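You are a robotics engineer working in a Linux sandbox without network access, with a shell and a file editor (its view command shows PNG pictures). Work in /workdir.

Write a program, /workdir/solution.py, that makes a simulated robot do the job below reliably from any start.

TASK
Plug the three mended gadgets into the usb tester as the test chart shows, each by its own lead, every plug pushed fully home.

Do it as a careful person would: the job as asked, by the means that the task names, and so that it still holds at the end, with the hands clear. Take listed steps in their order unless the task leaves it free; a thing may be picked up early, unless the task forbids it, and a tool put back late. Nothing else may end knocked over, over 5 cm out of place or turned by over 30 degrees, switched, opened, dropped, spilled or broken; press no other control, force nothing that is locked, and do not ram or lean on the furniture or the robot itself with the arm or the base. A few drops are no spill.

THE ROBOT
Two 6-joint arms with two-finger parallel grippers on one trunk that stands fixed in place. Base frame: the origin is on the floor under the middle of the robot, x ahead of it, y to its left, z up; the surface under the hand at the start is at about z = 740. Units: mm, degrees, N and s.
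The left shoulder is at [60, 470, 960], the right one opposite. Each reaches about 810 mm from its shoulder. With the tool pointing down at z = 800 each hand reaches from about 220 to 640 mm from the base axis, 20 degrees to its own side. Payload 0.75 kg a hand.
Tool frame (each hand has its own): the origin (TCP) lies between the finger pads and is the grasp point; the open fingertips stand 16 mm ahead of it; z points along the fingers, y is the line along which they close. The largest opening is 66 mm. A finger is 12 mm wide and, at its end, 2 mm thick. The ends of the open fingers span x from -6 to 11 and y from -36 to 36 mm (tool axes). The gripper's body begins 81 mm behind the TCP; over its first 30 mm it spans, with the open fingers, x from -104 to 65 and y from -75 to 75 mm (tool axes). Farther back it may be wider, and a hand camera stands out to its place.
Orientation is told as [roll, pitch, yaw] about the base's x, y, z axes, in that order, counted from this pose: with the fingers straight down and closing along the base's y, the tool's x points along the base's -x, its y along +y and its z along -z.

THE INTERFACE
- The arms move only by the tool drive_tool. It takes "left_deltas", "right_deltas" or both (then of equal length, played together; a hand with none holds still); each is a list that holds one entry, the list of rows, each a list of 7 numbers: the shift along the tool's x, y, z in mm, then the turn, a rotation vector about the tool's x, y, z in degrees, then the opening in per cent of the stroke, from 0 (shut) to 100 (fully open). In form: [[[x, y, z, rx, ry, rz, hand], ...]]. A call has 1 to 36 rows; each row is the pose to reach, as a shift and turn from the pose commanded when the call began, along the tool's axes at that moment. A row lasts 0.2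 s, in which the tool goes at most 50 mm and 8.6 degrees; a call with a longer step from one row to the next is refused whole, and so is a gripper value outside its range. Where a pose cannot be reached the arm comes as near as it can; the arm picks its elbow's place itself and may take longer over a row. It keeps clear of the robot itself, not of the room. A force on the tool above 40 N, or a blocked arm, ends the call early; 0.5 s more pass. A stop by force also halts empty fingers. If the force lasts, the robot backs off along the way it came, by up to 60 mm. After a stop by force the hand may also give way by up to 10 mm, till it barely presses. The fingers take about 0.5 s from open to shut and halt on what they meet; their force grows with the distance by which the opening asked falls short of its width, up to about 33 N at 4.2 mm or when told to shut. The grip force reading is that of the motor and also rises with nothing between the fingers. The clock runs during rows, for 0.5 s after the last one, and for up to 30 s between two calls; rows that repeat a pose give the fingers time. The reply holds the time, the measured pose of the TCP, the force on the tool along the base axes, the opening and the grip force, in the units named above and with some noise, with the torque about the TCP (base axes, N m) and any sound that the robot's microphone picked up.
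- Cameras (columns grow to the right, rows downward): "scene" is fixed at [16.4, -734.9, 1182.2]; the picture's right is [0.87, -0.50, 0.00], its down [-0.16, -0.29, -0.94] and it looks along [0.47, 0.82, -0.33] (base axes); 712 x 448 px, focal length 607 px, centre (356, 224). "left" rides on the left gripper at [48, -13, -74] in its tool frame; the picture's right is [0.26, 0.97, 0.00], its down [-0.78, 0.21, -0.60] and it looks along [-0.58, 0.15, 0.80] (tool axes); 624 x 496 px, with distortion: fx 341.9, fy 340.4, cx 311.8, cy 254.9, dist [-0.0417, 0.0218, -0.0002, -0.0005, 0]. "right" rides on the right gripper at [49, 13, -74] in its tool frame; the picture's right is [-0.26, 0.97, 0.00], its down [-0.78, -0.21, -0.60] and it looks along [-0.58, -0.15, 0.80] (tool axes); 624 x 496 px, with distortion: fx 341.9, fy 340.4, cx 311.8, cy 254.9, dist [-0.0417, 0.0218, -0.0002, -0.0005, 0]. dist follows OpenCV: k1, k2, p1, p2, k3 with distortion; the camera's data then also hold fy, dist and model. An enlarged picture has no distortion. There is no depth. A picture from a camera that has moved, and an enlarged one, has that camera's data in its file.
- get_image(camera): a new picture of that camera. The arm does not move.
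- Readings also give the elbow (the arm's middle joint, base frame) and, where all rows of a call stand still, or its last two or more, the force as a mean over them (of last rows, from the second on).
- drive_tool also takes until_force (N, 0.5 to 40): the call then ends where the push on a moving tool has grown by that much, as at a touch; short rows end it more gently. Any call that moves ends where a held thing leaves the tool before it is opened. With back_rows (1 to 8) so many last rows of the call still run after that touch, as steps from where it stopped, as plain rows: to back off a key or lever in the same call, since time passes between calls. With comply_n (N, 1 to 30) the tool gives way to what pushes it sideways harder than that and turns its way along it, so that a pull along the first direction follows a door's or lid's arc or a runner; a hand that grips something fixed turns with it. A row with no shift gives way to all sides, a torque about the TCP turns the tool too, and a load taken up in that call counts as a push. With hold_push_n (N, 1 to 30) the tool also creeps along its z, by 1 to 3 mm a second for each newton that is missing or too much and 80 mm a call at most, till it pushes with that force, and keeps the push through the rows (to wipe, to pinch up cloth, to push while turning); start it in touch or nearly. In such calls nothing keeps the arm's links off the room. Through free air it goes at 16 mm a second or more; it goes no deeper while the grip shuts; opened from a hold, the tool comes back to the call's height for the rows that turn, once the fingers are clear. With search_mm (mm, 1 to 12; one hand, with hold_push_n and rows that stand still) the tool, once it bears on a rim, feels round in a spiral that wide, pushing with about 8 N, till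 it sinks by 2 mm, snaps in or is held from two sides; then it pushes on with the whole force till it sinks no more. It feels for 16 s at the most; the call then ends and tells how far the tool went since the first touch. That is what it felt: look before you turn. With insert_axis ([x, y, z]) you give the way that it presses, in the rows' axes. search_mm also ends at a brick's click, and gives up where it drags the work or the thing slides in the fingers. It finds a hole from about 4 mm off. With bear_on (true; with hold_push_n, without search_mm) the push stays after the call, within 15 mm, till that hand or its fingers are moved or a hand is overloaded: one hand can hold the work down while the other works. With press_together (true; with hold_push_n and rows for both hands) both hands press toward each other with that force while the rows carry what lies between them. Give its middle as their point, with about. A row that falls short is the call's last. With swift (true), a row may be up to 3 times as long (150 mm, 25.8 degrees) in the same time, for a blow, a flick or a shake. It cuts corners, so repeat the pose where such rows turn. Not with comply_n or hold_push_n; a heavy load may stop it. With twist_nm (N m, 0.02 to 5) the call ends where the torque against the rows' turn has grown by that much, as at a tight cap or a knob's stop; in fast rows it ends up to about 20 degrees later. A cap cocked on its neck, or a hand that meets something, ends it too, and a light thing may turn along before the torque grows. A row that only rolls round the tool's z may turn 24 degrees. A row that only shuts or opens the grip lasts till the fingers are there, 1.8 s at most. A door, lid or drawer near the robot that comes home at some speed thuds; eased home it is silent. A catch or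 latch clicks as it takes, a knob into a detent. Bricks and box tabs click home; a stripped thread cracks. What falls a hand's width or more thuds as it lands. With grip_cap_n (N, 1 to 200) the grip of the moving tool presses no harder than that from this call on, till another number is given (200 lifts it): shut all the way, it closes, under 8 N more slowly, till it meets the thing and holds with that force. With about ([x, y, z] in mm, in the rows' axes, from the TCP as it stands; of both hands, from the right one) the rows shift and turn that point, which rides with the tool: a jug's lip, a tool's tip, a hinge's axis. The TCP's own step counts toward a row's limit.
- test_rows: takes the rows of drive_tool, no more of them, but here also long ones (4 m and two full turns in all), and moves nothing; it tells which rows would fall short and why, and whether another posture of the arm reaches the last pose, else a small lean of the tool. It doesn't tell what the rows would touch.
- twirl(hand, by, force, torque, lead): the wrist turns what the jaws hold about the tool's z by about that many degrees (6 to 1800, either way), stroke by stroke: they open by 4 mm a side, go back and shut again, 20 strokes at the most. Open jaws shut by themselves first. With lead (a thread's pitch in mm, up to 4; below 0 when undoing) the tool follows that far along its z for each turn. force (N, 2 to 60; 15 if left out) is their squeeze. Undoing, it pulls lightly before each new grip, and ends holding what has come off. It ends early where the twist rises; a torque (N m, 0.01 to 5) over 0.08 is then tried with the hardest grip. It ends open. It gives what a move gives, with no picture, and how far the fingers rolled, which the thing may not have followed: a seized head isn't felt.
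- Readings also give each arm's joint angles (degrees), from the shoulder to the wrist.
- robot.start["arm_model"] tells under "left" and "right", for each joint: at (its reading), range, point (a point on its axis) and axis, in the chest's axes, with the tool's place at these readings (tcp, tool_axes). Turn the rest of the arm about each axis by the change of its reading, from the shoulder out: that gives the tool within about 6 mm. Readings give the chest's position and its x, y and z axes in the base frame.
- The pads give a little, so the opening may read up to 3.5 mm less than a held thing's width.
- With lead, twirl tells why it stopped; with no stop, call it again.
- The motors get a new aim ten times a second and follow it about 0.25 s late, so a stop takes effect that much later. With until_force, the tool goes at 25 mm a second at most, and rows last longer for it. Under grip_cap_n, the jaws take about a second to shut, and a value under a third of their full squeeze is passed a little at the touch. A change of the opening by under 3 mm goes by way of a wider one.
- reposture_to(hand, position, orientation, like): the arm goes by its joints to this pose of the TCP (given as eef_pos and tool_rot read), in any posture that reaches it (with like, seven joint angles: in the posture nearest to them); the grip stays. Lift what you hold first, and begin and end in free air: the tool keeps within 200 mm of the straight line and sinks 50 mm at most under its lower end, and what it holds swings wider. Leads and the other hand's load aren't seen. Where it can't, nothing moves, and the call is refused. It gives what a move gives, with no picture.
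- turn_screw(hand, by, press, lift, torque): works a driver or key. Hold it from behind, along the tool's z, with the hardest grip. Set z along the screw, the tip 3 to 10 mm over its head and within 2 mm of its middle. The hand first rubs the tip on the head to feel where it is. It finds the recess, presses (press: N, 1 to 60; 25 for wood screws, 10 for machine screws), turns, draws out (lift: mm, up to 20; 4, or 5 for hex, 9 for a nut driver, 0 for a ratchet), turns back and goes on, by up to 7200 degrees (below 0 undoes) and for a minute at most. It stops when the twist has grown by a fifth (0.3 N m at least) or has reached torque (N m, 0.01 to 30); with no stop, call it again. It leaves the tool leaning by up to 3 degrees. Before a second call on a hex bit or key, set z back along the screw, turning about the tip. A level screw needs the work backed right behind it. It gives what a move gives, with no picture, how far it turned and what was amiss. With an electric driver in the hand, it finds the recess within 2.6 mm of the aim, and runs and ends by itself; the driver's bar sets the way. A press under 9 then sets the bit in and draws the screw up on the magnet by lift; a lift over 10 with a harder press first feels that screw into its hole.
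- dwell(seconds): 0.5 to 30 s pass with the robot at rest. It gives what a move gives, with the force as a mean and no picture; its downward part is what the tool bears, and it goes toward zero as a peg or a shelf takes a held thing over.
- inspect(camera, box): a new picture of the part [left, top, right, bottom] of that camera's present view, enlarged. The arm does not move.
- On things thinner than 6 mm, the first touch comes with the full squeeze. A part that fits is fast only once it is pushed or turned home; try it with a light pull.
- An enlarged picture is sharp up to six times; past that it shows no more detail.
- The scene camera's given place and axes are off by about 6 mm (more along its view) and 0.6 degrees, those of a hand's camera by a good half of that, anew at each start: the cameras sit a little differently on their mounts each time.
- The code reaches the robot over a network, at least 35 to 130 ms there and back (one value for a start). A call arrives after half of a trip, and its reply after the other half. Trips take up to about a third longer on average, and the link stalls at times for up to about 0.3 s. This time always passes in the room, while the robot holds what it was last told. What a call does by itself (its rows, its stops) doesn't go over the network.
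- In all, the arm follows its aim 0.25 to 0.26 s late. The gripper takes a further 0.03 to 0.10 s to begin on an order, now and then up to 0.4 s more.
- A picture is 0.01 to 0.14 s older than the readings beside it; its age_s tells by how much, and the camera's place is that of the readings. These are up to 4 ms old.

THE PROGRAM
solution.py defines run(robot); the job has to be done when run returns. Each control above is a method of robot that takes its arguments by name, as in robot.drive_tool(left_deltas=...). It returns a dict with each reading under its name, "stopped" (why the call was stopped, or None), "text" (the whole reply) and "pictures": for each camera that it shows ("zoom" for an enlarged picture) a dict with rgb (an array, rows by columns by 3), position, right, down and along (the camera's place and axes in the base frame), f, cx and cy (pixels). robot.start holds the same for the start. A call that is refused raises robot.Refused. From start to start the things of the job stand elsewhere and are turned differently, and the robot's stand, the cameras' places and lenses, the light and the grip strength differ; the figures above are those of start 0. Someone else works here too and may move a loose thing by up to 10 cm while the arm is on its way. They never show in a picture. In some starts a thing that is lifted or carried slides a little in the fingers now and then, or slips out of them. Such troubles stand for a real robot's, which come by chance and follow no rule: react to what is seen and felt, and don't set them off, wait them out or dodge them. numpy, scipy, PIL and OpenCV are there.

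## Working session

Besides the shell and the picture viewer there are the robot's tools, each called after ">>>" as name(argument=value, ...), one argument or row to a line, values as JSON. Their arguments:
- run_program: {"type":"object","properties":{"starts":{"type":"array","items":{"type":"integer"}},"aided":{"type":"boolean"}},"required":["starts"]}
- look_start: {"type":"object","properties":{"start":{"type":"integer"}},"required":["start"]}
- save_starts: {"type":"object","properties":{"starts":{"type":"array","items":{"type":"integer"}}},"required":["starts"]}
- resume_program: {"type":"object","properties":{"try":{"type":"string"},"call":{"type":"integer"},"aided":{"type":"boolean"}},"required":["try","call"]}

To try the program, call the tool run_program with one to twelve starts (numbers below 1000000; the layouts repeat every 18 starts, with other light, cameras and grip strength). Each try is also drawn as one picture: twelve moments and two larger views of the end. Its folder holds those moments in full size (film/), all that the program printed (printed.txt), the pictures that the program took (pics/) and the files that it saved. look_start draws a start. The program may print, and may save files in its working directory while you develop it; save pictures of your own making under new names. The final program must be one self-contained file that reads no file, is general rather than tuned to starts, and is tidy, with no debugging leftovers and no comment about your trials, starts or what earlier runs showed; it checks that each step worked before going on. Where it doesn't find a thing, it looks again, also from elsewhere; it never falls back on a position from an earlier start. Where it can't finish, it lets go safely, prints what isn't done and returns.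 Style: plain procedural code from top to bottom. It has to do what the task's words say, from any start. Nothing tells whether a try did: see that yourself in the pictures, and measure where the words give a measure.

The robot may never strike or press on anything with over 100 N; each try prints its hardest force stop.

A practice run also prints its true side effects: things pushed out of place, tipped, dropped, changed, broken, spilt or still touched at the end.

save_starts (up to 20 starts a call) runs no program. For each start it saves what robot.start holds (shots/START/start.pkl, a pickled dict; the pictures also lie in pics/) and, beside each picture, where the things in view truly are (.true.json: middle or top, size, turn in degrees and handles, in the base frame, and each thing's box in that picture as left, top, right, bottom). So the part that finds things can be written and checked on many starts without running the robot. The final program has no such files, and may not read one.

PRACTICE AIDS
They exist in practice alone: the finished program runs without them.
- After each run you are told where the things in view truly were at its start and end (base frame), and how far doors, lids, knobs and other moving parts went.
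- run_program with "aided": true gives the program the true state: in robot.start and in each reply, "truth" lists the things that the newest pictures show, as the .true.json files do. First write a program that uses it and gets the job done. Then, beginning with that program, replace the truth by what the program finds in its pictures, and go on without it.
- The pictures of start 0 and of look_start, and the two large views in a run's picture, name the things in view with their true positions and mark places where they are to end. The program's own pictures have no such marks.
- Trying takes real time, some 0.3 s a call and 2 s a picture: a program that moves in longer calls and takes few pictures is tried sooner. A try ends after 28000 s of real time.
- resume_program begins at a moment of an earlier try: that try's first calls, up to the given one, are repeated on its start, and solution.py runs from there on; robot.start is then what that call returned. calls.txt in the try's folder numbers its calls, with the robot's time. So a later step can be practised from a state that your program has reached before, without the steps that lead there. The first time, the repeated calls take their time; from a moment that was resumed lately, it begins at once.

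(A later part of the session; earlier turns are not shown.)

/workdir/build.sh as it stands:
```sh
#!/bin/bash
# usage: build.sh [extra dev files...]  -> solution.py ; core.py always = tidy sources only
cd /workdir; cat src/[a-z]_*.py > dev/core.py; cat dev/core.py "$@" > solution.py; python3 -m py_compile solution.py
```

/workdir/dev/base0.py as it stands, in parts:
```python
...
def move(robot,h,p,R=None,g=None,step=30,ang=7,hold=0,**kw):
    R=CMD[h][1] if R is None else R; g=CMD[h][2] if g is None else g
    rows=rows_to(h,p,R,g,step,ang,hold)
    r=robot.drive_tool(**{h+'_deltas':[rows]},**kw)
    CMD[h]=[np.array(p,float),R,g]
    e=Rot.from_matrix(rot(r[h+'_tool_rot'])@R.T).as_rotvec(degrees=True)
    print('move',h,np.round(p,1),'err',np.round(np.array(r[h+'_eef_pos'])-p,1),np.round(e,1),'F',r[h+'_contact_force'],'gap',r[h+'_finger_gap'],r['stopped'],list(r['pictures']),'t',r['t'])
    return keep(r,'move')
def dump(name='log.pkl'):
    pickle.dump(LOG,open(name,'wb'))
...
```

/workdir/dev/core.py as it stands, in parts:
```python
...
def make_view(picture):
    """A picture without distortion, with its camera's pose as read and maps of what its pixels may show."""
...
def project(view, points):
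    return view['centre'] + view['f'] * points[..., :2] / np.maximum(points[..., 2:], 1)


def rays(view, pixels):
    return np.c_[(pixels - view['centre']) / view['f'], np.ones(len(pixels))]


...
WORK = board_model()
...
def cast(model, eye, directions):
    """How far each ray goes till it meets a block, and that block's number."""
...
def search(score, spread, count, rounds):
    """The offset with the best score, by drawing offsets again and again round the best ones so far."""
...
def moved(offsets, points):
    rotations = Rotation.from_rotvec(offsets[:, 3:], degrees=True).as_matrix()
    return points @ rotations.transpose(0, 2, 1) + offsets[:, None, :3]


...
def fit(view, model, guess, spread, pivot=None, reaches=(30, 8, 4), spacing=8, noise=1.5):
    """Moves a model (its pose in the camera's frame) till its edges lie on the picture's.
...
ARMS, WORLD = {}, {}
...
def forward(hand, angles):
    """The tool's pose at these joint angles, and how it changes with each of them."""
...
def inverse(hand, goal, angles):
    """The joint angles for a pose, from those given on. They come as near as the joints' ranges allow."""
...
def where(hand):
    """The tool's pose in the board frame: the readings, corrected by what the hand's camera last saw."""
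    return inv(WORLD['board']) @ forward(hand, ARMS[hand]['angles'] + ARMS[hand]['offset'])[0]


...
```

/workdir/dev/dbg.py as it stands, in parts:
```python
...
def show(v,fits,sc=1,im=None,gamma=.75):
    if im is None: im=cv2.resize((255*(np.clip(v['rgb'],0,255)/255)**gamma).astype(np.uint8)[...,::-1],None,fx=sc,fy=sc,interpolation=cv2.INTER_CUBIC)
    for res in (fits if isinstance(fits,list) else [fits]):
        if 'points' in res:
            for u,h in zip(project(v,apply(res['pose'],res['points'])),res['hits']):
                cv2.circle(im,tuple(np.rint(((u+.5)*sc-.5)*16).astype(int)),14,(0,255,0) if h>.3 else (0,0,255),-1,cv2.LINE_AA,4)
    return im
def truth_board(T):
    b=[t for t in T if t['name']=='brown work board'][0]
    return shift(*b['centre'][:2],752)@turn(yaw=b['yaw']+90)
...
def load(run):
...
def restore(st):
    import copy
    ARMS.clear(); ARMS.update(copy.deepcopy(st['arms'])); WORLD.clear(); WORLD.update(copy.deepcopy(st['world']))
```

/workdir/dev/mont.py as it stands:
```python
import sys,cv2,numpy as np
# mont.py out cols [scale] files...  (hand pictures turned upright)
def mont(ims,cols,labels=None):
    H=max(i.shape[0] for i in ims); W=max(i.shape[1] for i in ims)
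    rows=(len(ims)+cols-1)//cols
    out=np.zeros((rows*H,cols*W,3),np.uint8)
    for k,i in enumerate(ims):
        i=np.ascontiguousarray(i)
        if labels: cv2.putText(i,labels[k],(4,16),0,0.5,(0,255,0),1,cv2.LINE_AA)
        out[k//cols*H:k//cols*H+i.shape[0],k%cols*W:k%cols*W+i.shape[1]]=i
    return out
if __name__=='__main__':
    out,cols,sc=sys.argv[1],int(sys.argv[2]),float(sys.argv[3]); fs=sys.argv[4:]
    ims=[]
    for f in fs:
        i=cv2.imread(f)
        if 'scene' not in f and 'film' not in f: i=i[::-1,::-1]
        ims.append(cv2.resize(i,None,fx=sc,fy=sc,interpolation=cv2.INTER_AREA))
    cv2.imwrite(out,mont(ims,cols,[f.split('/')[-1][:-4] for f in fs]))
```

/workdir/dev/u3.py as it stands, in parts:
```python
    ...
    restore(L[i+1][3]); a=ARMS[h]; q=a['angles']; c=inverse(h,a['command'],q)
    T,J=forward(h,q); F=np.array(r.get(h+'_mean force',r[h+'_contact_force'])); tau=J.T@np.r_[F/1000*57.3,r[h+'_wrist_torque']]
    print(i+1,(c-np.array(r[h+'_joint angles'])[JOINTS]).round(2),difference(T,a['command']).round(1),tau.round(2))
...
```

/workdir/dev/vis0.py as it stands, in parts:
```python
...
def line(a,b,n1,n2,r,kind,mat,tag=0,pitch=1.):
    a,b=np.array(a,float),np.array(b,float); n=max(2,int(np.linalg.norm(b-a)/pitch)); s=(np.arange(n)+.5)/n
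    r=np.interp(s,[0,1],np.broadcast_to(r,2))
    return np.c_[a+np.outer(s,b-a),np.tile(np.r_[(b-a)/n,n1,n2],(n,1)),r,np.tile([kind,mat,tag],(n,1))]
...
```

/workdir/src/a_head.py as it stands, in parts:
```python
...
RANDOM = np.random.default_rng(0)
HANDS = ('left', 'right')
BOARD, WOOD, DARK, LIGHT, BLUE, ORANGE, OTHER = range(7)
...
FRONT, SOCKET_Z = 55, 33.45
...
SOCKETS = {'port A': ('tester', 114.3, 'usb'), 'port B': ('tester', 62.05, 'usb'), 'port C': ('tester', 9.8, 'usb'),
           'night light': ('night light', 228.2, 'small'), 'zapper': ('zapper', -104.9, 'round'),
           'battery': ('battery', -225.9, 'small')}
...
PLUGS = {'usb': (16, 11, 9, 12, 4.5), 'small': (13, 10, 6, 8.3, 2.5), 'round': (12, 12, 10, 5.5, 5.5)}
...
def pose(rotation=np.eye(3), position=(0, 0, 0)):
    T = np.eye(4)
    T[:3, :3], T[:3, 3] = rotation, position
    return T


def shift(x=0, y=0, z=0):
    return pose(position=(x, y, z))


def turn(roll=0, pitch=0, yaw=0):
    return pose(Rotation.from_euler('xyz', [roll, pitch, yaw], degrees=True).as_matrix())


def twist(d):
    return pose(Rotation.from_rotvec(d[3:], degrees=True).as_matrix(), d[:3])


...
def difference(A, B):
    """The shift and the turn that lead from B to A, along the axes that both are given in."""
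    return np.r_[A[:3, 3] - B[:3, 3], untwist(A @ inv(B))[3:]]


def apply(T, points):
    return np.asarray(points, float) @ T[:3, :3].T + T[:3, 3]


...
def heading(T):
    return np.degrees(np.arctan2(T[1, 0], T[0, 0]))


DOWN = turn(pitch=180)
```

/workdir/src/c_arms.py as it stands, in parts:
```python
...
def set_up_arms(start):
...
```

```bash
cd /workdir
grep -v 'in hand' runs/007_start4/log.txt | cut -c1-130 | sed -n 9,52p; echo; grep -v 'in hand' runs/007_start14/log.txt | cut -c1-130 | sed -n 9,52p
```

```text
[8] looked at [ -87.54 -219.78   19.69   -0.24  -30.87  -89.83] miss [-1.24 -4.27  0.46 -0.86  0.2  -0.22] F [0.0, 0.6, 3.2] gap 1
[8] plug [ -87.86 -222.51    4.97    0.01   -0.02  -89.79] 0.49517906 [0.45 0.24 0.19 0.3  0.29 0.89]
[11] standoff tip [-16.85  -0.99  -1.71  -0.07   0.6    0.  ] F [-4.9, -0.39, 1.72] 26.2
[12] looked tip [-23.06   1.56  -3.55   0.6    1.19   0.28] F [-4.9, -0.39, 1.72] 26.2
[12]    plug vs socket [-29.05   1.46  -3.13   0.6    1.19   0.28] [430.0, -380.0, 783.0]
[14] dry tip [-4.82  0.23 -0.97 -0.15  0.6   0.05] F [-3.69, -0.63, 2.15] 30.5
[15] looked tip [-4.71  0.45 -0.6  -0.1   0.32  0.06] F [-3.69, -0.63, 2.15] 30.5
[16] dry tip [-2.6  -1.04 -1.06  0.01  0.39 -0.26] F [-5.07, -1.1, 1.63] 35.4
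[17] dry tip [-3.8  -0.5   1.21 -0.08 -0.36 -0.06] F [-5.12, -1.2, 1.82] 39.9
[18] dry tip [-3.07  0.07 -1.05  0.01  0.13  0.16] F [-5.04, -0.62, 1.77] 44.2
[19] dry tip [-3.69 -0.04 -0.65  0.19  0.23 -0.04] F [-4.88, -0.65, 1.93] 48.5
[20] poke tip [ 1.85  0.76 -0.41 -0.23  0.14  0.13] F [-15.92, -2.74, 10.61] 52.9
[21] poke tip [ 1.86  0.55 -0.3  -0.23  0.18  0.43] F [-11.06, -1.78, 6.08] 58.0
[22] poke tip [ 1.76  0.18 -0.52  0.23  0.03 -0.51] F [-12.75, -2.07, 7.2] 63.1
[23] poke tip [ 1.64  0.21 -0.16  0.04  0.    0.19] F [-12.75, -1.59, 7.34] 68.2
[24] poke tip [ 1.94 -0.26 -0.11 -0.22 -0.35  0.47] F [-10.21, -0.86, 7.04] 73.3
[25] poke tip [ 2.19 -0.44 -0.02  0.21  0.45 -0.74] F [-8.84, -1.68, 3.96] 78.3
[26] looked tip [ 1.98 -0.15  0.82  0.18  0.26 -0.71] F [-8.84, -1.68, 3.96] 78.3
[26]    plug vs socket [-4.02  0.09  0.91  0.18  0.26 -0.71] [454.0, -382.0, 786.0]
[27] push tip [ 4.21  0.19  0.35 -0.17  0.17 -0.26] F [-11.05, -1.19, 6.72] 81.8
[28] push tip [ 5.08  0.11  0.37  0.09  0.29 -0.52] F [-15.43, -1.89, 8.97] 83.5
[29] push tip [ 8.24 -0.04  0.3   0.06  0.35 -0.64] F [-16.72, -2.44, 9.05] 85.1
[30] push tip [ 8.46 -0.26  0.14 -0.03  0.52 -0.5 ] F [-20.43, -2.77, 12.2] 86.8
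[31] push tip [ 9.19 -0.32 -1.5  -0.19  0.89 -0.62] F [-26.68, -3.41, 16.58] 88.5
[32] push tip [10.26 -0.64 -3.02 -0.44  1.14 -0.69] F [-29.07, -3.56, 18.05] 90.1
[33] push tip [10.99 -0.55 -3.84 -0.61  1.55 -0.61] F [-31.22, -4.04, 18.62] 91.7
[34] looked tip [ 9.92 -0.15 -3.22 -0.42  1.5  -0.52] F [-31.22, -4.04, 18.62] 91.7
[34]    plug vs socket [ 3.93  0.03 -2.69 -0.42  1.5  -0.52] [460.0, -382.0, 783.0]
[36] pull tip [10.08  1.12 -2.32 -0.    0.35 -0.29] F [3.22, 1.73, -1.89] 95.2
[37] pull tip [ 8.71  0.63 -2.35  0.19  0.17 -0.37] F [8.77, 2.53, -6.56] 96.8
[38] pull tip [ 6.82  0.21 -0.99  0.29 -0.11 -0.4 ] F [12.55, 2.53, -8.28] 98.7
[39] pull tip [ 4.65 -0.21 -0.45  0.41 -0.43 -0.41] F [12.78, 2.37, -7.64] 100.4
[40] pull tip [ 2.11 -1.14  0.86  0.52 -0.61 -0.64] F [13.32, 1.95, -7.57] 102.2
[41] pull tip [-0.7  -1.62  2.58  0.64 -1.04 -0.64] F [13.85, 1.57, -7.18] 103.8
[42] pull tip [-3.76 -1.55  3.89  0.76 -1.22 -0.67] F [13.48, 1.34, -5.97] 105.5
[43] looked tip [-3.83 -3.56  2.63  0.41 -1.18 -1.02] F [13.48, 1.34, -5.97] 105.5
[43]    plug vs socket [-9.82 -3.2   2.22  0.41 -1.18 -1.02] [448.0, -385.0, 788.0]
[44] before search tip [-0.88  1.43  0.68  0.18 -0.09 -0.7 ] F [-5.49, -1.19, 1.81] 110.7
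[45] TEXT stopped in row 10 (right hand): it sank and bears again, or is held from two sides; the commanded pose is now the measur
[45] searched tip [ 8.28  0.01  1.01 -1.18  3.43  0.29] F [-15.51, -0.67, 5.67] 116.9
[45] ["right joints allow a turn about the tool's z of: [120.0, -240.0]", 'the right tool went since the first touch: [6.5, -1.5, 
[46] looked tip [10.19  2.07  2.74 -0.62  3.03  0.83] F [-15.51, -0.67, 5.67] 116.9
[46]    plug vs socket [ 4.22  1.78  3.8  -0.62  3.03  0.83] [462.0, -380.0, 790.0]
[47] pull tip [ 8.52  1.58  1.58 -0.63  2.77  0.88] F [8.38, 1.39, -3.1] 120.6

[8] looked at [-137.53  213.55   19.42    0.34  -30.05   89.63] miss [-1.05  1.96  0.17  0.04  0.29 -0.09] F [2.2, -3.0, 5.6] gap 
[8] plug [-137.67  217.37    5.01    0.01   -0.05   90.69] 0.47260937 [0.43 0.31 0.19 0.3  0.3  0.99]
[11] standoff tip [-18.45  -1.35  -2.7   -0.13   0.54   0.  ] F [-5.77, 2.54, 1.43] 25.4
[12] looked tip [-20.9    4.12  -2.41   0.5    0.43   0.04] F [-5.77, 2.54, 1.43] 25.4
[12]    plug vs socket [-26.9    4.11  -2.26   0.5    0.43   0.04] [514.0, 276.0, 784.0]
[14] dry tip [-6.69 -3.27 -2.64 -0.12  0.61  0.21] F [-6.23, 2.71, 1.82] 30.1
[15] looked tip [-6.1  -3.23 -1.72 -0.31  0.34  0.21] F [-6.23, 2.71, 1.82] 30.1
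[16] dry tip [-3.12  1.43 -0.07  0.09  0.26  0.06] F [-6.07, 2.67, 1.89] 35.4
[17] dry tip [-3.87  0.46 -0.68 -0.05 -0.21 -0.06] F [-6.55, 2.45, 1.63] 40.1
[18] dry tip [-3.34 -0.69  1.03  0.09  0.06 -0.15] F [-6.14, 2.29, 1.31] 44.6
[19] dry tip [-2.81 -1.56  0.5  -0.09  0.06 -0.15] F [-6.28, 2.65, 1.89] 49.2
[20] poke tip [ 0.75 -0.44 -0.43  0.14  0.35 -0.19] F [-12.74, 3.83, 5.68] 53.9
[21] poke tip [ 0.4   0.13 -0.09  0.27  0.03  0.27] F [-11.63, 3.4, 4.14] 59.2
[22] poke tip [ 0.46  0.07 -0.23 -0.32  0.18 -0.07] F [-12.21, 3.55, 5.02] 64.3
[23] poke tip [ 0.54  0.13 -0.14  0.26 -0.22 -0.27] F [-11.82, 3.44, 4.39] 69.3
[24] poke tip [ 0.71 -0.2   0.12  0.14  0.33  0.11] F [-12.4, 3.7, 4.89] 74.4
[25] poke tip [ 0.64  0.97  0.07  0.01 -0.04  0.21] F [-11.69, 3.66, 4.08] 79.5
[26] looked tip [ 1.03  0.98  0.62  0.05 -0.02  0.24] F [-11.69, 3.66, 4.08] 79.5
[26]    plug vs socket [-4.97  0.9   0.62  0.05 -0.02  0.24] [536.0, 273.0, 786.0]
[27] push tip [ 2.22  0.55 -0.06  0.27  0.14  0.14] F [-15.12, 4.64, 6.81] 81.9
[28] push tip [4.37 0.08 0.01 0.37 0.03 0.1 ] F [-15.06, 4.68, 6.72] 83.5
[29] push tip [ 6.08 -0.   -0.21  0.4   0.31  0.25] F [-18.76, 5.24, 9.26] 85.1
[30] push tip [ 6.7  -0.22 -1.48  0.69  0.59  0.24] F [-24.34, 7.1, 12.2] 86.8
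[31] push tip [ 7.49  0.01 -2.74  0.82  0.97  0.33] F [-27.35, 8.0, 13.01] 88.5
[32] push tip [ 8.73 -0.15 -4.49  1.1   1.23  0.51] F [-29.74, 9.37, 14.37] 90.1
[33] push tip [10.11 -0.32 -5.71  1.23  1.52  0.51] F [-30.89, 9.07, 13.87] 91.7
[34] looked tip [ 9.72 -0.67 -4.92  1.08  1.7   0.25] F [-30.89, 9.07, 13.87] 91.7
[34]    plug vs socket [ 3.73 -0.76 -4.33  1.08  1.7   0.25] [542.0, 271.0, 783.0]
[36] pull tip [ 8.85 -0.98 -4.94  0.35  0.27 -0.14] F [2.06, -2.51, 0.91] 95.3
[37] pull tip [ 7.67 -0.38 -4.69  0.15  0.01 -0.39] F [7.64, -4.42, -3.31] 97.1
[38] pull tip [ 5.47  0.2  -4.4   0.02 -0.18 -0.18] F [9.4, -4.68, -3.96] 99.0
[39] pull tip [ 2.13  1.09 -4.04 -0.   -0.16 -0.31] F [10.12, -5.05, -4.6] 100.8
[40] pull tip [-0.9   1.86 -4.16 -0.14 -0.34 -0.11] F [12.55, -4.96, -5.65] 102.7
[41] pull tip [-3.18  2.68 -2.2  -0.34 -0.54  0.06] F [12.93, -5.39, -5.59] 104.5
[42] looked tip [-2.2   2.93 -2.19 -0.33 -0.77  0.31] F [12.93, -5.39, -5.59] 104.5
[42]    plug vs socket [-8.2   2.82 -2.46 -0.33 -0.77  0.31] [531.0, 275.0, 785.0]
[43] before search tip [ 1.27  2.3   5.53 -0.71 -1.16  0.35] F [-9.06, 3.41, 8.22] 109.7
[44] TEXT stopped in row 10 (left hand): it sank and bears again, or is held from two sides; the commanded pose is now the measure
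[44] searched tip [ 7.79  1.24  0.44  0.86  1.39 -0.14] F [-13.65, 3.63, 6.41] 113.7
[44] ["left joints allow a turn about the tool's z of: [220.0, -120.0]", 'the left tool went since the first touch: [5.1, -0.7, -4
[45] looked tip [ 8.12  0.16  1.33  0.7   1.45 -0.45] F [-13.65, 3.63, 6.41] 113.7
[45]    plug vs socket [ 2.13  0.32  1.84  0.7   1.45 -0.45] [541.0, 272.0, 789.0]
[46] pull tip [ 4.96 -0.04 -0.06  0.69  1.25 -0.39] F [6.69, -2.7, 0.12] 116.4
[47] pull tip [-1.11  0.04 -1.7   0.62  1.29 -0.66] F [9.16, -3.62, -2.89] 118.4
```

View /workdir/runs/007_start4/film.png

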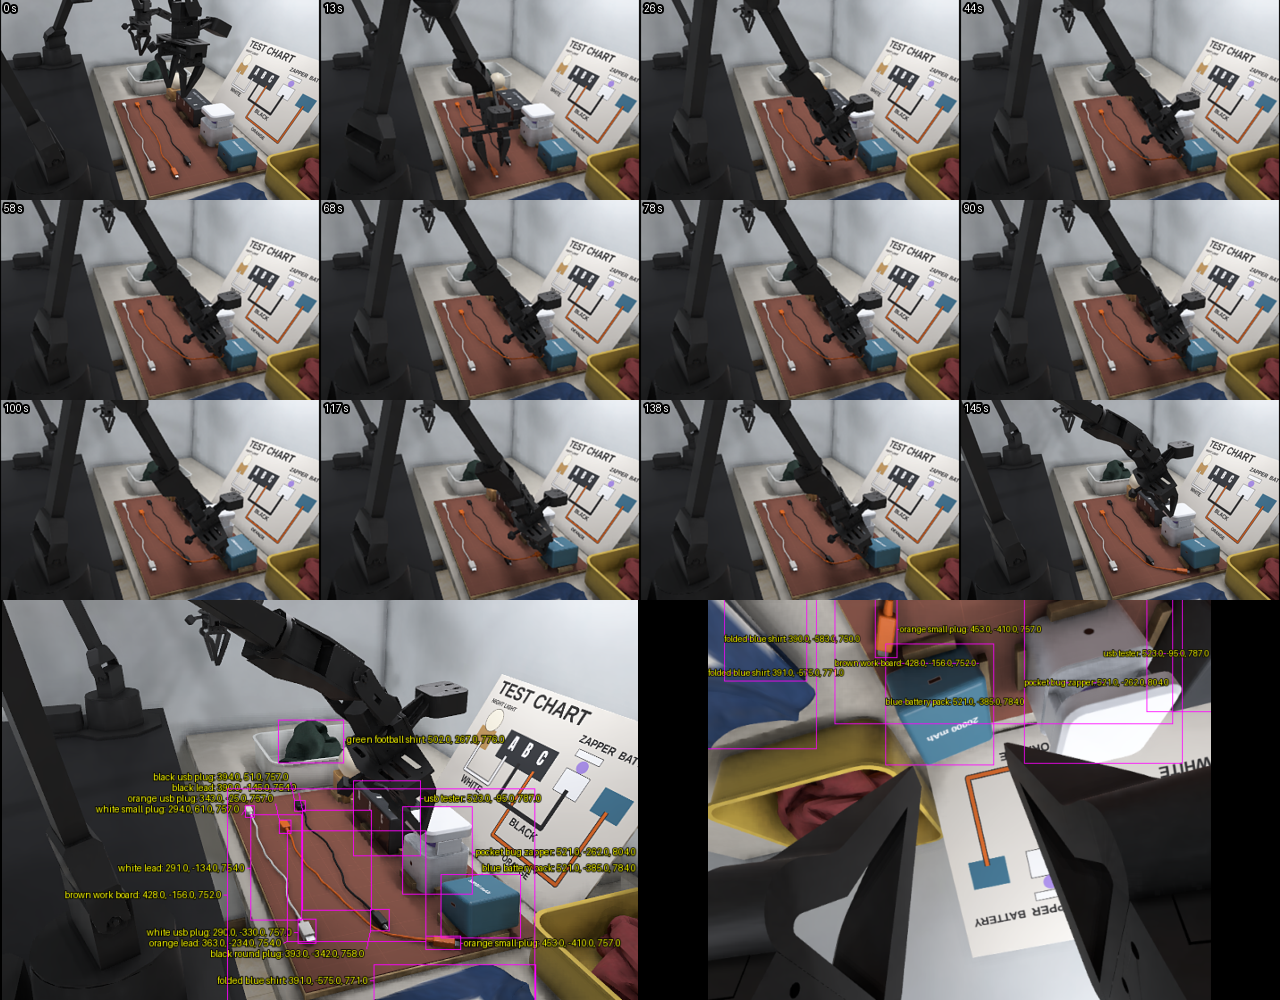

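```bash
cd /workdir; python3 - <<'EOF'
import pickle
for s in (1,2,4,14):
    D=pickle.load(open(f'runs/007_start{s}/log.pkl','rb')); print('start',s)
    for i,(n,kw,r,st) in enumerate(D['log']):
        ex={k:v for k,v in r.items() if not k.startswith(('left','right','chest')) and k not in('t','text','pictures','truth','stopped')}
        if ex or 'heard' in r['text']: print(i+1,ex,[l for l in r['text'].split('\n') if 'heard' in l])
    h='left' if s in (1,14) else 'right'
    print([(i+1,r[h+'_wrist_torque']) for i,(n,kw,r,st) in enumerate(D['log']) if 19<=i+1<=33 and n=='drive_tool'])
    print([t for t in D['log'][33][2].get('truth',[]) if 'plug' in t['name'] or 'batt' in t['name'] or 'night' in t['name']][:4])
print(D['log'][43][2]['stopped'])
EOF
```

```text
start 1
3 {'taken': ''} []
5 {'taken': ''} []
8 {'taken': ''} []
9 {'2.98 times; it has an f, cx and cy of its own': ''} []
12 {'taken': ''} []
13 {'2.96 times; it has an f, cx and cy of its own': ''} []
15 {'taken': ''} []
26 {'taken': ''} []
31 {'heard': 'snap'} ['heard: snap']
34 {'taken': ''} []
35 {'2.98 times; it has an f, cx and cy of its own': ''} []
41 {'heard': 'pop'} ['heard: pop']
42 {'taken': ''} []
44 {'the left tool went since the first touch': [8.5, -1.1, 0.8], 'heard': 'snap', 'stopped in row 10 (left hand)': 'it sank and bears again, or is held from two sides; the commanded pose is now the measured one'} ['heard: snap']
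45 {'taken': ''} []
48 {'heard': 'pop'} ['heard: pop']
50 {'the left tool went since the first touch': [8.0, -0.8, 0.8], 'heard': 'snap', 'stopped in row 10 (left hand)': 'it sank and bears again, or is held from two sides; the commanded pose is now the measured one'} ['heard: snap']
51 {'taken': ''} []
54 {'taken': ''} []
55 {'2.95 times; it has an f, cx and cy of its own': ''} []
[(19, [-0.03, -0.06, -0.01]), (20, [-0.05, -0.07, 0.02]), (21, [-0.05, -0.04, -0.01]), (22, [-0.05, -0.08, 0.0]), (23, [-0.03, -0.06, 0.01]), (24, [-0.07, -0.06, 0.01]), (25, [-0.08, -0.08, 0.03]), (27, [-0.07, -0.11, 0.01]), (28, [-0.1, -0.02, 0.13]), (29, [-0.05, -0.13, 0.13]), (30, [0.15, 0.01, 0.2]), (31, [-0.09, -0.15, 0.15]), (32, [-0.1, -0.2, 0.14]), (33, [-0.11, -0.17, 0.13])]
[{'name': 'white small plug', 'centre': [319.0, 219.0, 757.0], 'size': [13.0, 10.0, 44.0], 'yaw': 0.0, 'tilt': 90, 'foot_top_z': [752.0, 762.0]}, {'name': 'white usb plug', 'centre': [315.0, -173.0, 757.0], 'size': [16.0, 11.0, 47.0], 'yaw': 179.0, 'tilt': 90, 'foot_top_z': [752.0, 763.0]}, {'name': 'orange usb plug', 'centre': [369.0, 205.0, 757.0], 'size': [16.0, 11.0, 47.0], 'yaw': 0.0, 'tilt': 90, 'foot_top_z': [752.0, 763.0]}, {'name': 'orange small plug', 'centre': [364.0, -217.0, 757.0], 'size': [13.0, 10.0, 44.0], 'yaw': 179.0, 'tilt': 90, 'foot_top_z': [752.0, 762.0]}]
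start 2
3 {'taken': ''} []
5 {'taken': ''} []
8 {'taken': ''} []
9 {'2.95 times; it has an f, cx and cy of its own': ''} []
12 {'taken': ''} []
13 {'2.95 times; it has an f, cx and cy of its own': ''} []
15 {'taken': ''} []
26 {'taken': ''} []
31 {'heard': 'snap'} ['heard: snap']
34 {'taken': ''} []
35 {'2.97 times; it has an f, cx and cy of its own': ''} []
46 {'taken': ''} []
49 {'taken': ''} []
60 {'heard': 'pop'} ['heard: pop']
61 {'the right tool went since the first touch': [70.5, 6.8, 13.5]} []
62 {'taken': ''} []
65 {'taken': ''} []
66 {'2.92 times; it has an f, cx and cy of its own': ''} []
[(19, [0.09, -0.07, -0.01]), (20, [0.04, -0.02, -0.02]), (21, [0.02, 0.0, 0.05]), (22, [0.08, -0.02, -0.03]), (23, [-0.02, -0.05, 0.0]), (24, [0.01, 0.01, -0.05]), (25, [0.05, 0.01, -0.01]), (27, [0.06, -0.02, -0.03]), (28, [0.05, -0.02, -0.05]), (29, [0.03, -0.07, -0.07]), (30, [-0.08, -0.04, -0.13]), (31, [0.03, -0.11, -0.03]), (32, [0.0, -0.11, -0.04]), (33, [-0.02, -0.08, -0.09])]
[{'name': 'white small plug', 'centre': [273.0, 158.0, 757.0], 'size': [13.0, 10.0, 44.0], 'yaw': 0.0, 'tilt': 90, 'foot_top_z': [752.0, 762.0]}, {'name': 'white usb plug', 'centre': [276.0, -234.0, 757.0], 'size': [16.0, 11.0, 47.0], 'yaw': -180.0, 'tilt': 90, 'foot_top_z': [752.0, 763.0]}, {'name': 'orange usb plug', 'centre': [323.0, 144.0, 757.0], 'size': [16.0, 11.0, 47.0], 'yaw': 0.0, 'tilt': 90, 'foot_top_z': [752.0, 763.0]}, {'name': 'orange small plug', 'centre': [327.0, -277.0, 757.0], 'size': [13.0, 10.0, 44.0], 'yaw': -179.0, 'tilt': 90, 'foot_top_z': [752.0, 762.0]}]
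start 4
3 {'taken': ''} []
5 {'taken': ''} []
8 {'taken': ''} []
9 {'2.97 times; it has an f, cx and cy of its own': ''} []
12 {'taken': ''} []
13 {'2.97 times; it has an f, cx and cy of its own': ''} []
15 {'taken': ''} []
26 {'taken': ''} []
29 {'heard': 'snap'} ['heard: snap']
34 {'taken': ''} []
35 {'2.96 times; it has an f, cx and cy of its own': ''} []
43 {'taken': ''} []
44 {'heard': 'pop'} ['heard: pop']
45 {'the right tool went since the first touch': [6.5, -1.5, 2.4], 'heard': 'snap', 'stopped in row 10 (right hand)': 'it sank and bears again, or is held from two sides; the commanded pose is now the measured one'} ['heard: snap']
46 {'taken': ''} []
50 {'heard': 'pop'} ['heard: pop']
52 {'the right tool went since the first touch': [5.5, -0.3, 0.7], 'stopped in row 10 (right hand)': 'it sank and bears again, or is held from two sides; the commanded pose is now the measured one'} []
53 {'taken': ''} []
56 {'taken': ''} []
57 {'2.94 times; it has an f, cx and cy of its own': ''} []
[(19, [-0.05, 0.01, -0.08]), (20, [-0.02, -0.02, -0.06]), (21, [-0.11, 0.09, -0.02]), (22, [0.06, -0.01, -0.05]), (23, [0.01, 0.0, -0.06]), (24, [-0.1, 0.01, -0.03]), (25, [0.05, 0.03, -0.05]), (27, [-0.11, 0.08, -0.08]), (28, [-0.02, 0.04, -0.12]), (29, [0.08, 0.04, -0.02]), (30, [0.06, 0.05, -0.02]), (31, [0.09, 0.12, -0.01]), (32, [0.05, 0.14, 0.02]), (33, [0.11, 0.22, 0.02])]
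[{'name': 'white small plug', 'centre': [293.0, 63.0, 757.0], 'size': [13.0, 10.0, 44.0], 'yaw': -1.0, 'tilt': 90, 'foot_top_z': [752.0, 762.0]}, {'name': 'white usb plug', 'centre': [286.0, -329.0, 757.0], 'size': [16.0, 11.0, 47.0], 'yaw': 178.0, 'tilt': 90, 'foot_top_z': [752.0, 763.0]}, {'name': 'orange usb plug', 'centre': [341.0, -21.0, 757.0], 'size': [16.0, 11.0, 47.0], 'yaw': -1.0, 'tilt': 90, 'foot_top_z': [752.0, 763.0]}, {'name': 'orange small plug', 'centre': [460.0, -382.0, 783.0], 'size': [13.0, 10.0, 44.0], 'yaw': -91.0, 'tilt': 97, 'foot_top_z': [776.0, 791.0]}]
start 14
3 {'taken': ''} []
5 {'taken': ''} []
8 {'taken': ''} []
9 {'2.97 times; it has an f, cx and cy of its own': ''} []
12 {'taken': ''} []
13 {'2.97 times; it has an f, cx and cy of its own': ''} []
15 {'taken': ''} []
26 {'taken': ''} []
29 {'heard': 'snap'} ['heard: snap']
34 {'taken': ''} []
35 {'2.97 times; it has an f, cx and cy of its own': ''} []
42 {'taken': ''} []
44 {'the left tool went since the first touch': [5.1, -0.7, -4.6], 'stopped in row 10 (left hand)': 'it sank and bears again, or is held from two sides; the commanded pose is now the measured one'} []
45 {'taken': ''} []
50 {'the left tool went since the first touch': [6.0, -0.5, 3.9]} []
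51 {'taken': ''} []
54 {'taken': ''} []
55 {'2.92 times; it has an f, cx and cy of its own': ''} []
[(19, [-0.06, -0.07, 0.0]), (20, [-0.04, -0.1, 0.0]), (21, [-0.06, -0.08, -0.01]), (22, [-0.09, -0.12, 0.01]), (23, [-0.07, -0.08, 0.01]), (24, [-0.05, -0.09, 0.01]), (25, [-0.08, -0.09, -0.03]), (27, [-0.07, -0.1, 0.0]), (28, [-0.02, -0.05, 0.01]), (29, [-0.06, -0.11, 0.03]), (30, [-0.07, -0.07, 0.04]), (31, [-0.11, -0.06, 0.04]), (32, [-0.11, 0.0, 0.04]), (33, [-0.11, 0.04, 0.07])]
[{'name': 'white small plug', 'centre': [542.0, 271.0, 783.0], 'size': [13.0, 10.0, 44.0], 'yaw': -89.0, 'tilt': 99, 'foot_top_z': [775.0, 791.0]}, {'name': 'white usb plug', 'centre': [375.0, -46.0, 757.0], 'size': [16.0, 11.0, 47.0], 'yaw': 173.0, 'tilt': 90, 'foot_top_z': [752.0, 763.0]}, {'name': 'orange usb plug', 'centre': [417.0, 244.0, 757.0], 'size': [16.0, 11.0, 47.0], 'yaw': 1.0, 'tilt': 90, 'foot_top_z': [752.0, 763.0]}, {'name': 'orange small plug', 'centre': [422.0, -178.0, 757.0], 'size': [13.0, 10.0, 44.0], 'yaw': -179.0, 'tilt': 90, 'foot_top_z': [752.0, 762.0]}]
stopped in row 10 (left hand): it sank and bears again, or is held from two sides; the commanded pose is now the measured one
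```

```bash
cd /workdir; cat src/[a-z]_*.py > dev/core.py; cat > dev/u4.py <<'EOF'
from dbg import *
import matplotlib; matplotlib.use('Agg'); import matplotlib.pyplot as plt
fig,ax=plt.subplots(2,3,figsize=(12,7))
for s in (1,2,4,14):
    D=pickle.load(open(f'runs/007_start{s}/log.pkl','rb')); L=D['log']; h='left' if s in (1,14) else 'right'
    X=[]
    for i,(name,kw,r,st) in enumerate(L[:-1]):
        if name!='drive_tool' or not 14<=i+1<=41: continue
        restore(L[i+1][3]); a=ARMS[h]; q=a['angles']; c=inverse(h,a['command'],q)
        T,J=forward(h,q); F=np.array(r.get(h+'_mean force',r[h+'_contact_force'])); tau=-J.T@np.r_[F/1000*57.3,r[h+'_wrist_torque']]
        X.append(np.r_[c-q,tau])
    X=np.array(X)
    for j in range(6): ax.flat[j].plot(X[:,j],X[:,6+j],'.-',label=str(s))
for a in ax.flat: a.grid()
ax.flat[0].legend(); plt.tight_layout(); plt.savefig('v/a.png',dpi=80)
EOF
python3 dev/u4.py
```

```text
Traceback (most recent call last):
  File "/workdir/dev/u4.py", line 2, in <module>
    import matplotlib; matplotlib.use('Agg'); import matplotlib.pyplot as plt
    ^^^^^^^^^^^^^^^^^
ModuleNotFoundError: No module named 'matplotlib'
```

```bash
cd /workdir; cat >> dev/dbg.py <<'EOF'
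def plot(series,size=(420,300),title=''):
    im=np.full((size[1],size[0],3),255,np.uint8); A=np.vstack(series); lo,hi=A.min(0),A.max(0); hi=hi+1e-6
    px=lambda P: np.rint(np.c_[30+(P[:,0]-lo[0])/(hi[0]-lo[0])*(size[0]-40),size[1]-20-(P[:,1]-lo[1])/(hi[1]-lo[1])*(size[1]-35)]).astype(int)
    z=px(np.zeros((1,2)))[0]; cv2.line(im,(0,z[1]),(size[0],z[1]),(200,)*3); cv2.line(im,(z[0],0),(z[0],size[1]),(200,)*3)
    for k,S in enumerate(series):
        c=[(255,0,0),(0,140,0),(0,0,255),(0,150,200),(200,0,200),(0,0,0)][k%6]; P=px(np.array(S)); cv2.polylines(im,[P.astype(np.int32)],False,c,1,cv2.LINE_AA)
        for p in P: cv2.circle(im,tuple(map(int,p)),2,c,-1)
    cv2.putText(im,f'{title} x {lo[0]:.2f}..{hi[0]:.2f} y {lo[1]:.2f}..{hi[1]:.2f}',(5,12),0,.42,(0,0,0)); return im
def grid(ims,cols): return np.vstack([np.hstack(ims[i:i+cols]) for i in range(0,len(ims),cols)])
EOF
sed -i '/matplotlib/d;/plt\.\|a.grid/d' dev/u4.py; sed -i 's/    for j in range(6): ax.flat.*/    S.append(X)/; 1a S=[]' dev/u4.py; echo "cv2.imwrite('v/a.png',grid([plot([X[:,[j,6+j]] for X in S],title=f'j{j+1}') for j in range(6)],3))" >> dev/u4.py; python3 dev/u4.py
```

```text
(no output)
```

View /workdir/v/a.png

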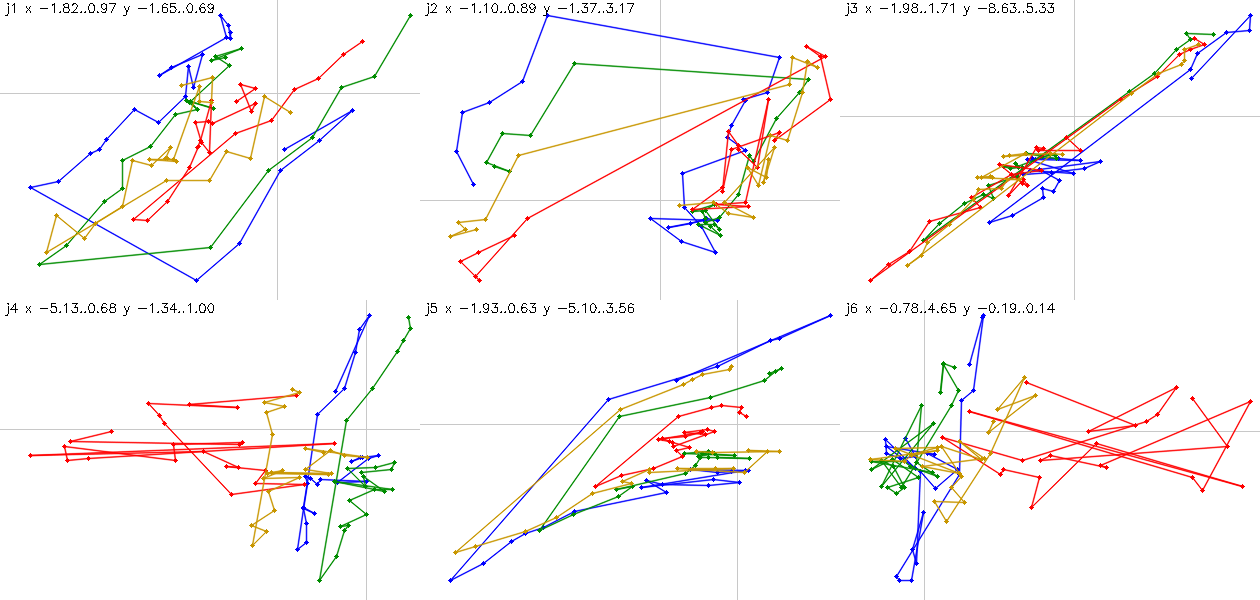

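```bash
cd /workdir
cat > dev/u5.py <<'EOF'
from dbg import *
def grasp_in_plug(kind, pitch):
    c, s = np.cos(np.radians(pitch)), np.sin(np.radians(pitch))
    return shift(5.5 - 3.3 * c - 16.4 * s, 0, 1.5 + 16.4 * c + 7.1 * s - PLUGS[kind][1] / 2) @ turn(pitch=-pitch) @ DOWN
J=[('port B',-35,206,90),('zapper',-35,-187,-90),('port C',-85,202,90),('battery',-85,-221,-90),('port A',-135,-176,-90),('night light',-135,215,90)]
for i in range(18):
    st=pickle.load(open(f'shots/{i}/start.pkl','rb')); set_up_arms(st)
    B=truth_board(json.load(open(f'shots/{i}/pics/000_scene.true.json'))['things'])
    if i==0:
        for e in (2,6,11,15,20,25,30,35,40,50):
            q=ARMS['left']['angles'].copy(); q[2]=e; print(e,round(norm((forward('left',q)[0]@shift(z=-200))[:3,3]-ARMS['left']['points'][1])),end='; ')
        print()
    out=[]
    for s,x,y,yaw in J:
        k=SOCKETS[s][2]; o=''
        for h in HANDS:
            d=lambda T: norm((B@T@shift(z=-200))[:3,3]-ARMS[h]['points'][1])
            S=shift(41,SOCKETS[s][1],SOCKET_Z); P=shift(x,y,5)@turn(yaw=yaw)
            ins=[d(S@grasp_in_plug(k,p)) for p in (30,40)]; pk=d(P@grasp_in_plug(k,30))
            if ins[1]<600: o+=f'{h[0]}{ins[0]:.0f}/{ins[1]:.0f}'+('* ' if pk>580 else ' ')
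        out.append(o.ljust(19))
    print(i,B[:2,3].round().astype(int),ARMS['left']['points'][1].round().astype(int),*out)
EOF
python3 dev/u5.py
```

```text
2 604; 6 605; 11 606; 15 605; 20 604; 25 601; 30 598; 35 593; 40 587; 50 572; 
0 [491 -51] [ 60 470 960] l588/569 r603/585*  r483/460            r563/543*           r417/390            l547/528*           l467/444           
1 [451   2] [ 60 470 960] l521/502            r491/472            l562/544 r583/567*  r407/383            l482/461*           l408/383           
2 [410 -57] [ 60 470 960] l546/530 r554/539*  r420/400            l591/577 r510/494   r342/316            l502/485* r600/586  l414/393           
3 [449 -52] [ 60 470 960] l563/545 r581/565*  r451/430            l605/589 r538/521*  r375/349            l521/502*           l440/417           
4 [ 424 -155] [ 60 470 960] r483/465            r365/341            r443/423            r309/280            l592/577* r526/509  l499/480           
5 [ 482 -102] [ 60 470 960] r563/544*           r443/419            r522/503            r379/351            l581/562* r605/588  l500/478           
6 [429 -54] [ 60 470 960] l554/538 r566/549*  r436/415            l598/584 r523/505*  r362/336            l510/493* r610/595  l423/402           
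7 [452 -47] [ 60 470 960] l561/543 r587/571*  r456/435            l603/587 r544/526*  r380/354            l520/500*           l439/416           
8 [440 -53] [ 60 470 960] l558/540 r577/561*  r443/423            l601/584 r533/516*  r364/339            l517/498*           l436/413           
9 [ 400 -156] [ 60 470 960] r468/451            r345/322            r426/407            r286/257            l581/567* r511/496  l485/468 r611/598  
10 [477 -51] [ 60 470 960] l579/561 r597/579*  r472/450            r555/536*           r402/376            l538/519*           l459/435           
11 [447 -47] [ 60 470 960] l558/542 r580/562*  r454/432            l603/588 r538/519*  r384/357            l515/498*           l429/407           
12 [479 -47] [ 60 470 960] l577/559 r601/583*  r477/454            r560/541*           r406/379            l537/517*           l457/434           
13 [431 -45] [ 60 470 960] l547/530 r576/560*  r443/423            l591/576 r532/515*  r366/340            l504/486*           l420/398           
14 [504  43] [ 60 470 960] l527/506            r558/537*           l565/545            r479/454            l491/468*           l426/399           
15 [443 -49] [ 60 470 960] l556/538 r582/566*  r448/428            l599/582 r538/521*  r368/343            l516/496*           l436/412           
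16 [ 423 -153] [ 60 470 960] r483/464            r366/342            r443/423            r312/283            l590/575* r525/508  l495/477           
17 [442 -44] [ 60 470 960] l553/536 r581/564*  r452/431            l597/581 r538/521*  r378/352            l510/492*           l425/403           
```

```bash
cd /workdir; cat > src/d_look.py <<'EOF'


# ---------------------------------------------------------------- finding the board

def on_plane(view, camera, pixels, height):
    """Where these pixels' rays meet a level plane, for a camera with this pose."""
    directions = rays(view, pixels) @ camera[:3, :3].T
    return camera[:3, 3] + directions * (height - camera[2, 3]) / np.minimum(directions[:, 2:], -1e-3)


def match_colours(view, X, spread):
    """Moves the board (its pose in the camera's frame) till its surfaces lie on pixels of their colours."""
    size, camera = np.array(view['free'].shape[::-1]), inv(X)
    pixels = RANDOM.uniform(-80, size + 80, (4000, 2))
    directions = rays(view, pixels) @ camera[:3, :3].T
    distance, hit = cast(WORK, camera[:3, 3], directions)
    solid = np.isfinite(distance)
    points, material = on_plane(view, camera, pixels, -12), np.where(solid, WORK['material'][hit], OTHER)
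    points[solid] = camera[:3, 3] + directions[solid] * distance[solid, None]
    near = solid | ((abs(points[:, 0] + 55) < 175) & (abs(points[:, 1]) < 340))
    points, material = points[near], material[near]
    weight = (np.bincount(material, minlength=7)[material] + 30.0) ** -0.5
    maps = view['materials'] - 0.4
    maps[..., OTHER] = 2 * view['materials'][..., OTHER] - 0.4
    maps = np.pad(cv2.GaussianBlur(maps * view['free'][..., None], (0, 0), 4), ((1, 1), (1, 1), (0, 0)))

    def score(offsets):
        spots = np.clip(np.rint(project(view, apply(X, moved(offsets, points)))).astype(int) + 1, 0, size + 1)
        return maps[spots[..., 1], spots[..., 0], material] @ weight / weight.sum() \
            - 0.002 * ((offsets / spread) ** 2).sum(1)

    return X @ twist(search(score, np.array(spread, float), 200, 9))


def board_in_scene(view):
    """The board's pose in the base frame as the scene camera shows it, or None."""
    pixels = np.argwhere(view['materials'][..., BOARD] > 0.7)[:, ::-1]
    points = on_plane(view, view['camera'], pixels, TABLE_Z + 12)
    points = points[(abs(points[:, 0] - 450) < 350) & (abs(points[:, 1]) < 600)]
    if len(points) < 500:
        return None
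    guess, best = inv(view['camera']) @ pose(position=np.median(points, 0) + [60, 0, 0]), {'count': -1}
    for attempt in range(4):
        X = match_colours(view, guess, [50, 70, 3, 0.3, 0.3, 4 + 4 * attempt])
        X = match_colours(view, X, [15, 15, 3, 0.3, 0.3, 2])
        found = fit(view, WORK, X, [10, 10, 5, 0.6, 0.6, 1.5], reaches=(16, 8, 4), spacing=5)
        best = max(best, found, key=lambda f: f['count'])
        if best['share'] > 0.3:
            break
    view['fit'] = best
    T = view['camera'] @ best['pose']
    return pose(position=[*T[:2, 3], TABLE_Z + 12]) @ turn(yaw=heading(T)) if best['share'] > 0.15 else None
EOF
sed -i 's/^HANDS = /TABLE_Z = 740\nHANDS = /' src/a_head.py
cat src/[a-z]_*.py > dev/core.py; cat > dev/u6.py <<'EOF'
from dbg import *
ims=[]
for i in range(18):
    st=pickle.load(open(f'shots/{i}/start.pkl','rb'))
    B=truth_board(json.load(open(f'shots/{i}/pics/000_scene.true.json'))['things'])
    v=make_view(st['pictures']['scene']); t=time.time(); T=board_in_scene(v); f=v['fit']
    print(i,None if T is None else difference(T,B)[[0,1,5]],difference(v['camera']@f['pose'],B),round(f['share'],2),round(f['count']),round(time.time()-t,1))
    ims.append(show(v,f))
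pickle.dump(ims,open('/tmp/ims.pkl','wb'))
EOF
python3 dev/u6.py
```

```text
0 [-1.    8.33  0.24] [ -1.     8.33 -10.83  -0.07   0.34   0.24] 0.35 244 0.7
1 [1.73 1.35 0.78] [ 1.73  1.35 -7.31  0.08  0.06  0.78] 0.39 272 0.6
2 [ 4.39 -7.64  0.23] [ 4.39 -7.64 -1.04 -0.5   0.6   0.23] 0.24 177 2.3
3 [9.08 0.81 0.35] [  9.08   0.81 -10.24   0.22  -0.03   0.35] 0.35 251 0.6
4 [  6.21 -11.52  -0.34] [  6.21 -11.52   1.23   0.02  -0.24  -0.34] 0.36 242 0.5
5 [-4.55 -8.57 -0.34] [-4.55 -8.57  2.9   0.3  -0.12 -0.34] 0.41 282 0.5
6 [12.61  3.34  0.73] [12.61  3.34 -5.92  0.1   0.04  0.73] 0.43 348 0.6
7 [-4.15 -4.14 -0.23] [-4.15 -4.14 -2.55  0.26  0.53 -0.23] 0.37 243 0.5
8 [14.43 -0.09 -0.1 ] [14.43 -0.09  2.18 -0.43 -0.63 -0.1 ] 0.38 273 0.6
9 [-2.62  7.22  0.27] [-2.62  7.22 -0.71  0.03  0.07  0.27] 0.33 223 0.5
10 [-3.09 -7.63 -0.82] [-3.09 -7.63  1.81 -0.29  0.24 -0.82] 0.31 206 0.6
11 [-5.69  1.13  0.76] [ -5.69   1.13 -12.95  -0.01   0.23   0.76] 0.39 265 0.6
12 [2.46 6.8  0.06] [ 2.46  6.8  -6.35 -0.16  0.01  0.06] 0.28 190 2.2
13 [ 3.17 -4.9   0.26] [ 3.17 -4.9  -7.15  0.04  0.12  0.26] 0.35 239 0.5
14 [11.56 -6.9  -0.36] [11.56 -6.9  -1.72 -0.06 -0.15 -0.36] 0.41 282 0.5
15 [-3.89  2.89  0.11] [-3.89  2.89  1.37 -0.44  0.09  0.12] 0.31 223 0.5
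16 [-0.94 -0.79  0.42] [-0.94 -0.79  5.16  0.38 -0.39  0.42] 0.38 254 0.6
17 [15.01 11.26 -0.23] [ 15.01  11.26 -13.08   0.39  -0.18  -0.23] 0.43 298 0.6
```

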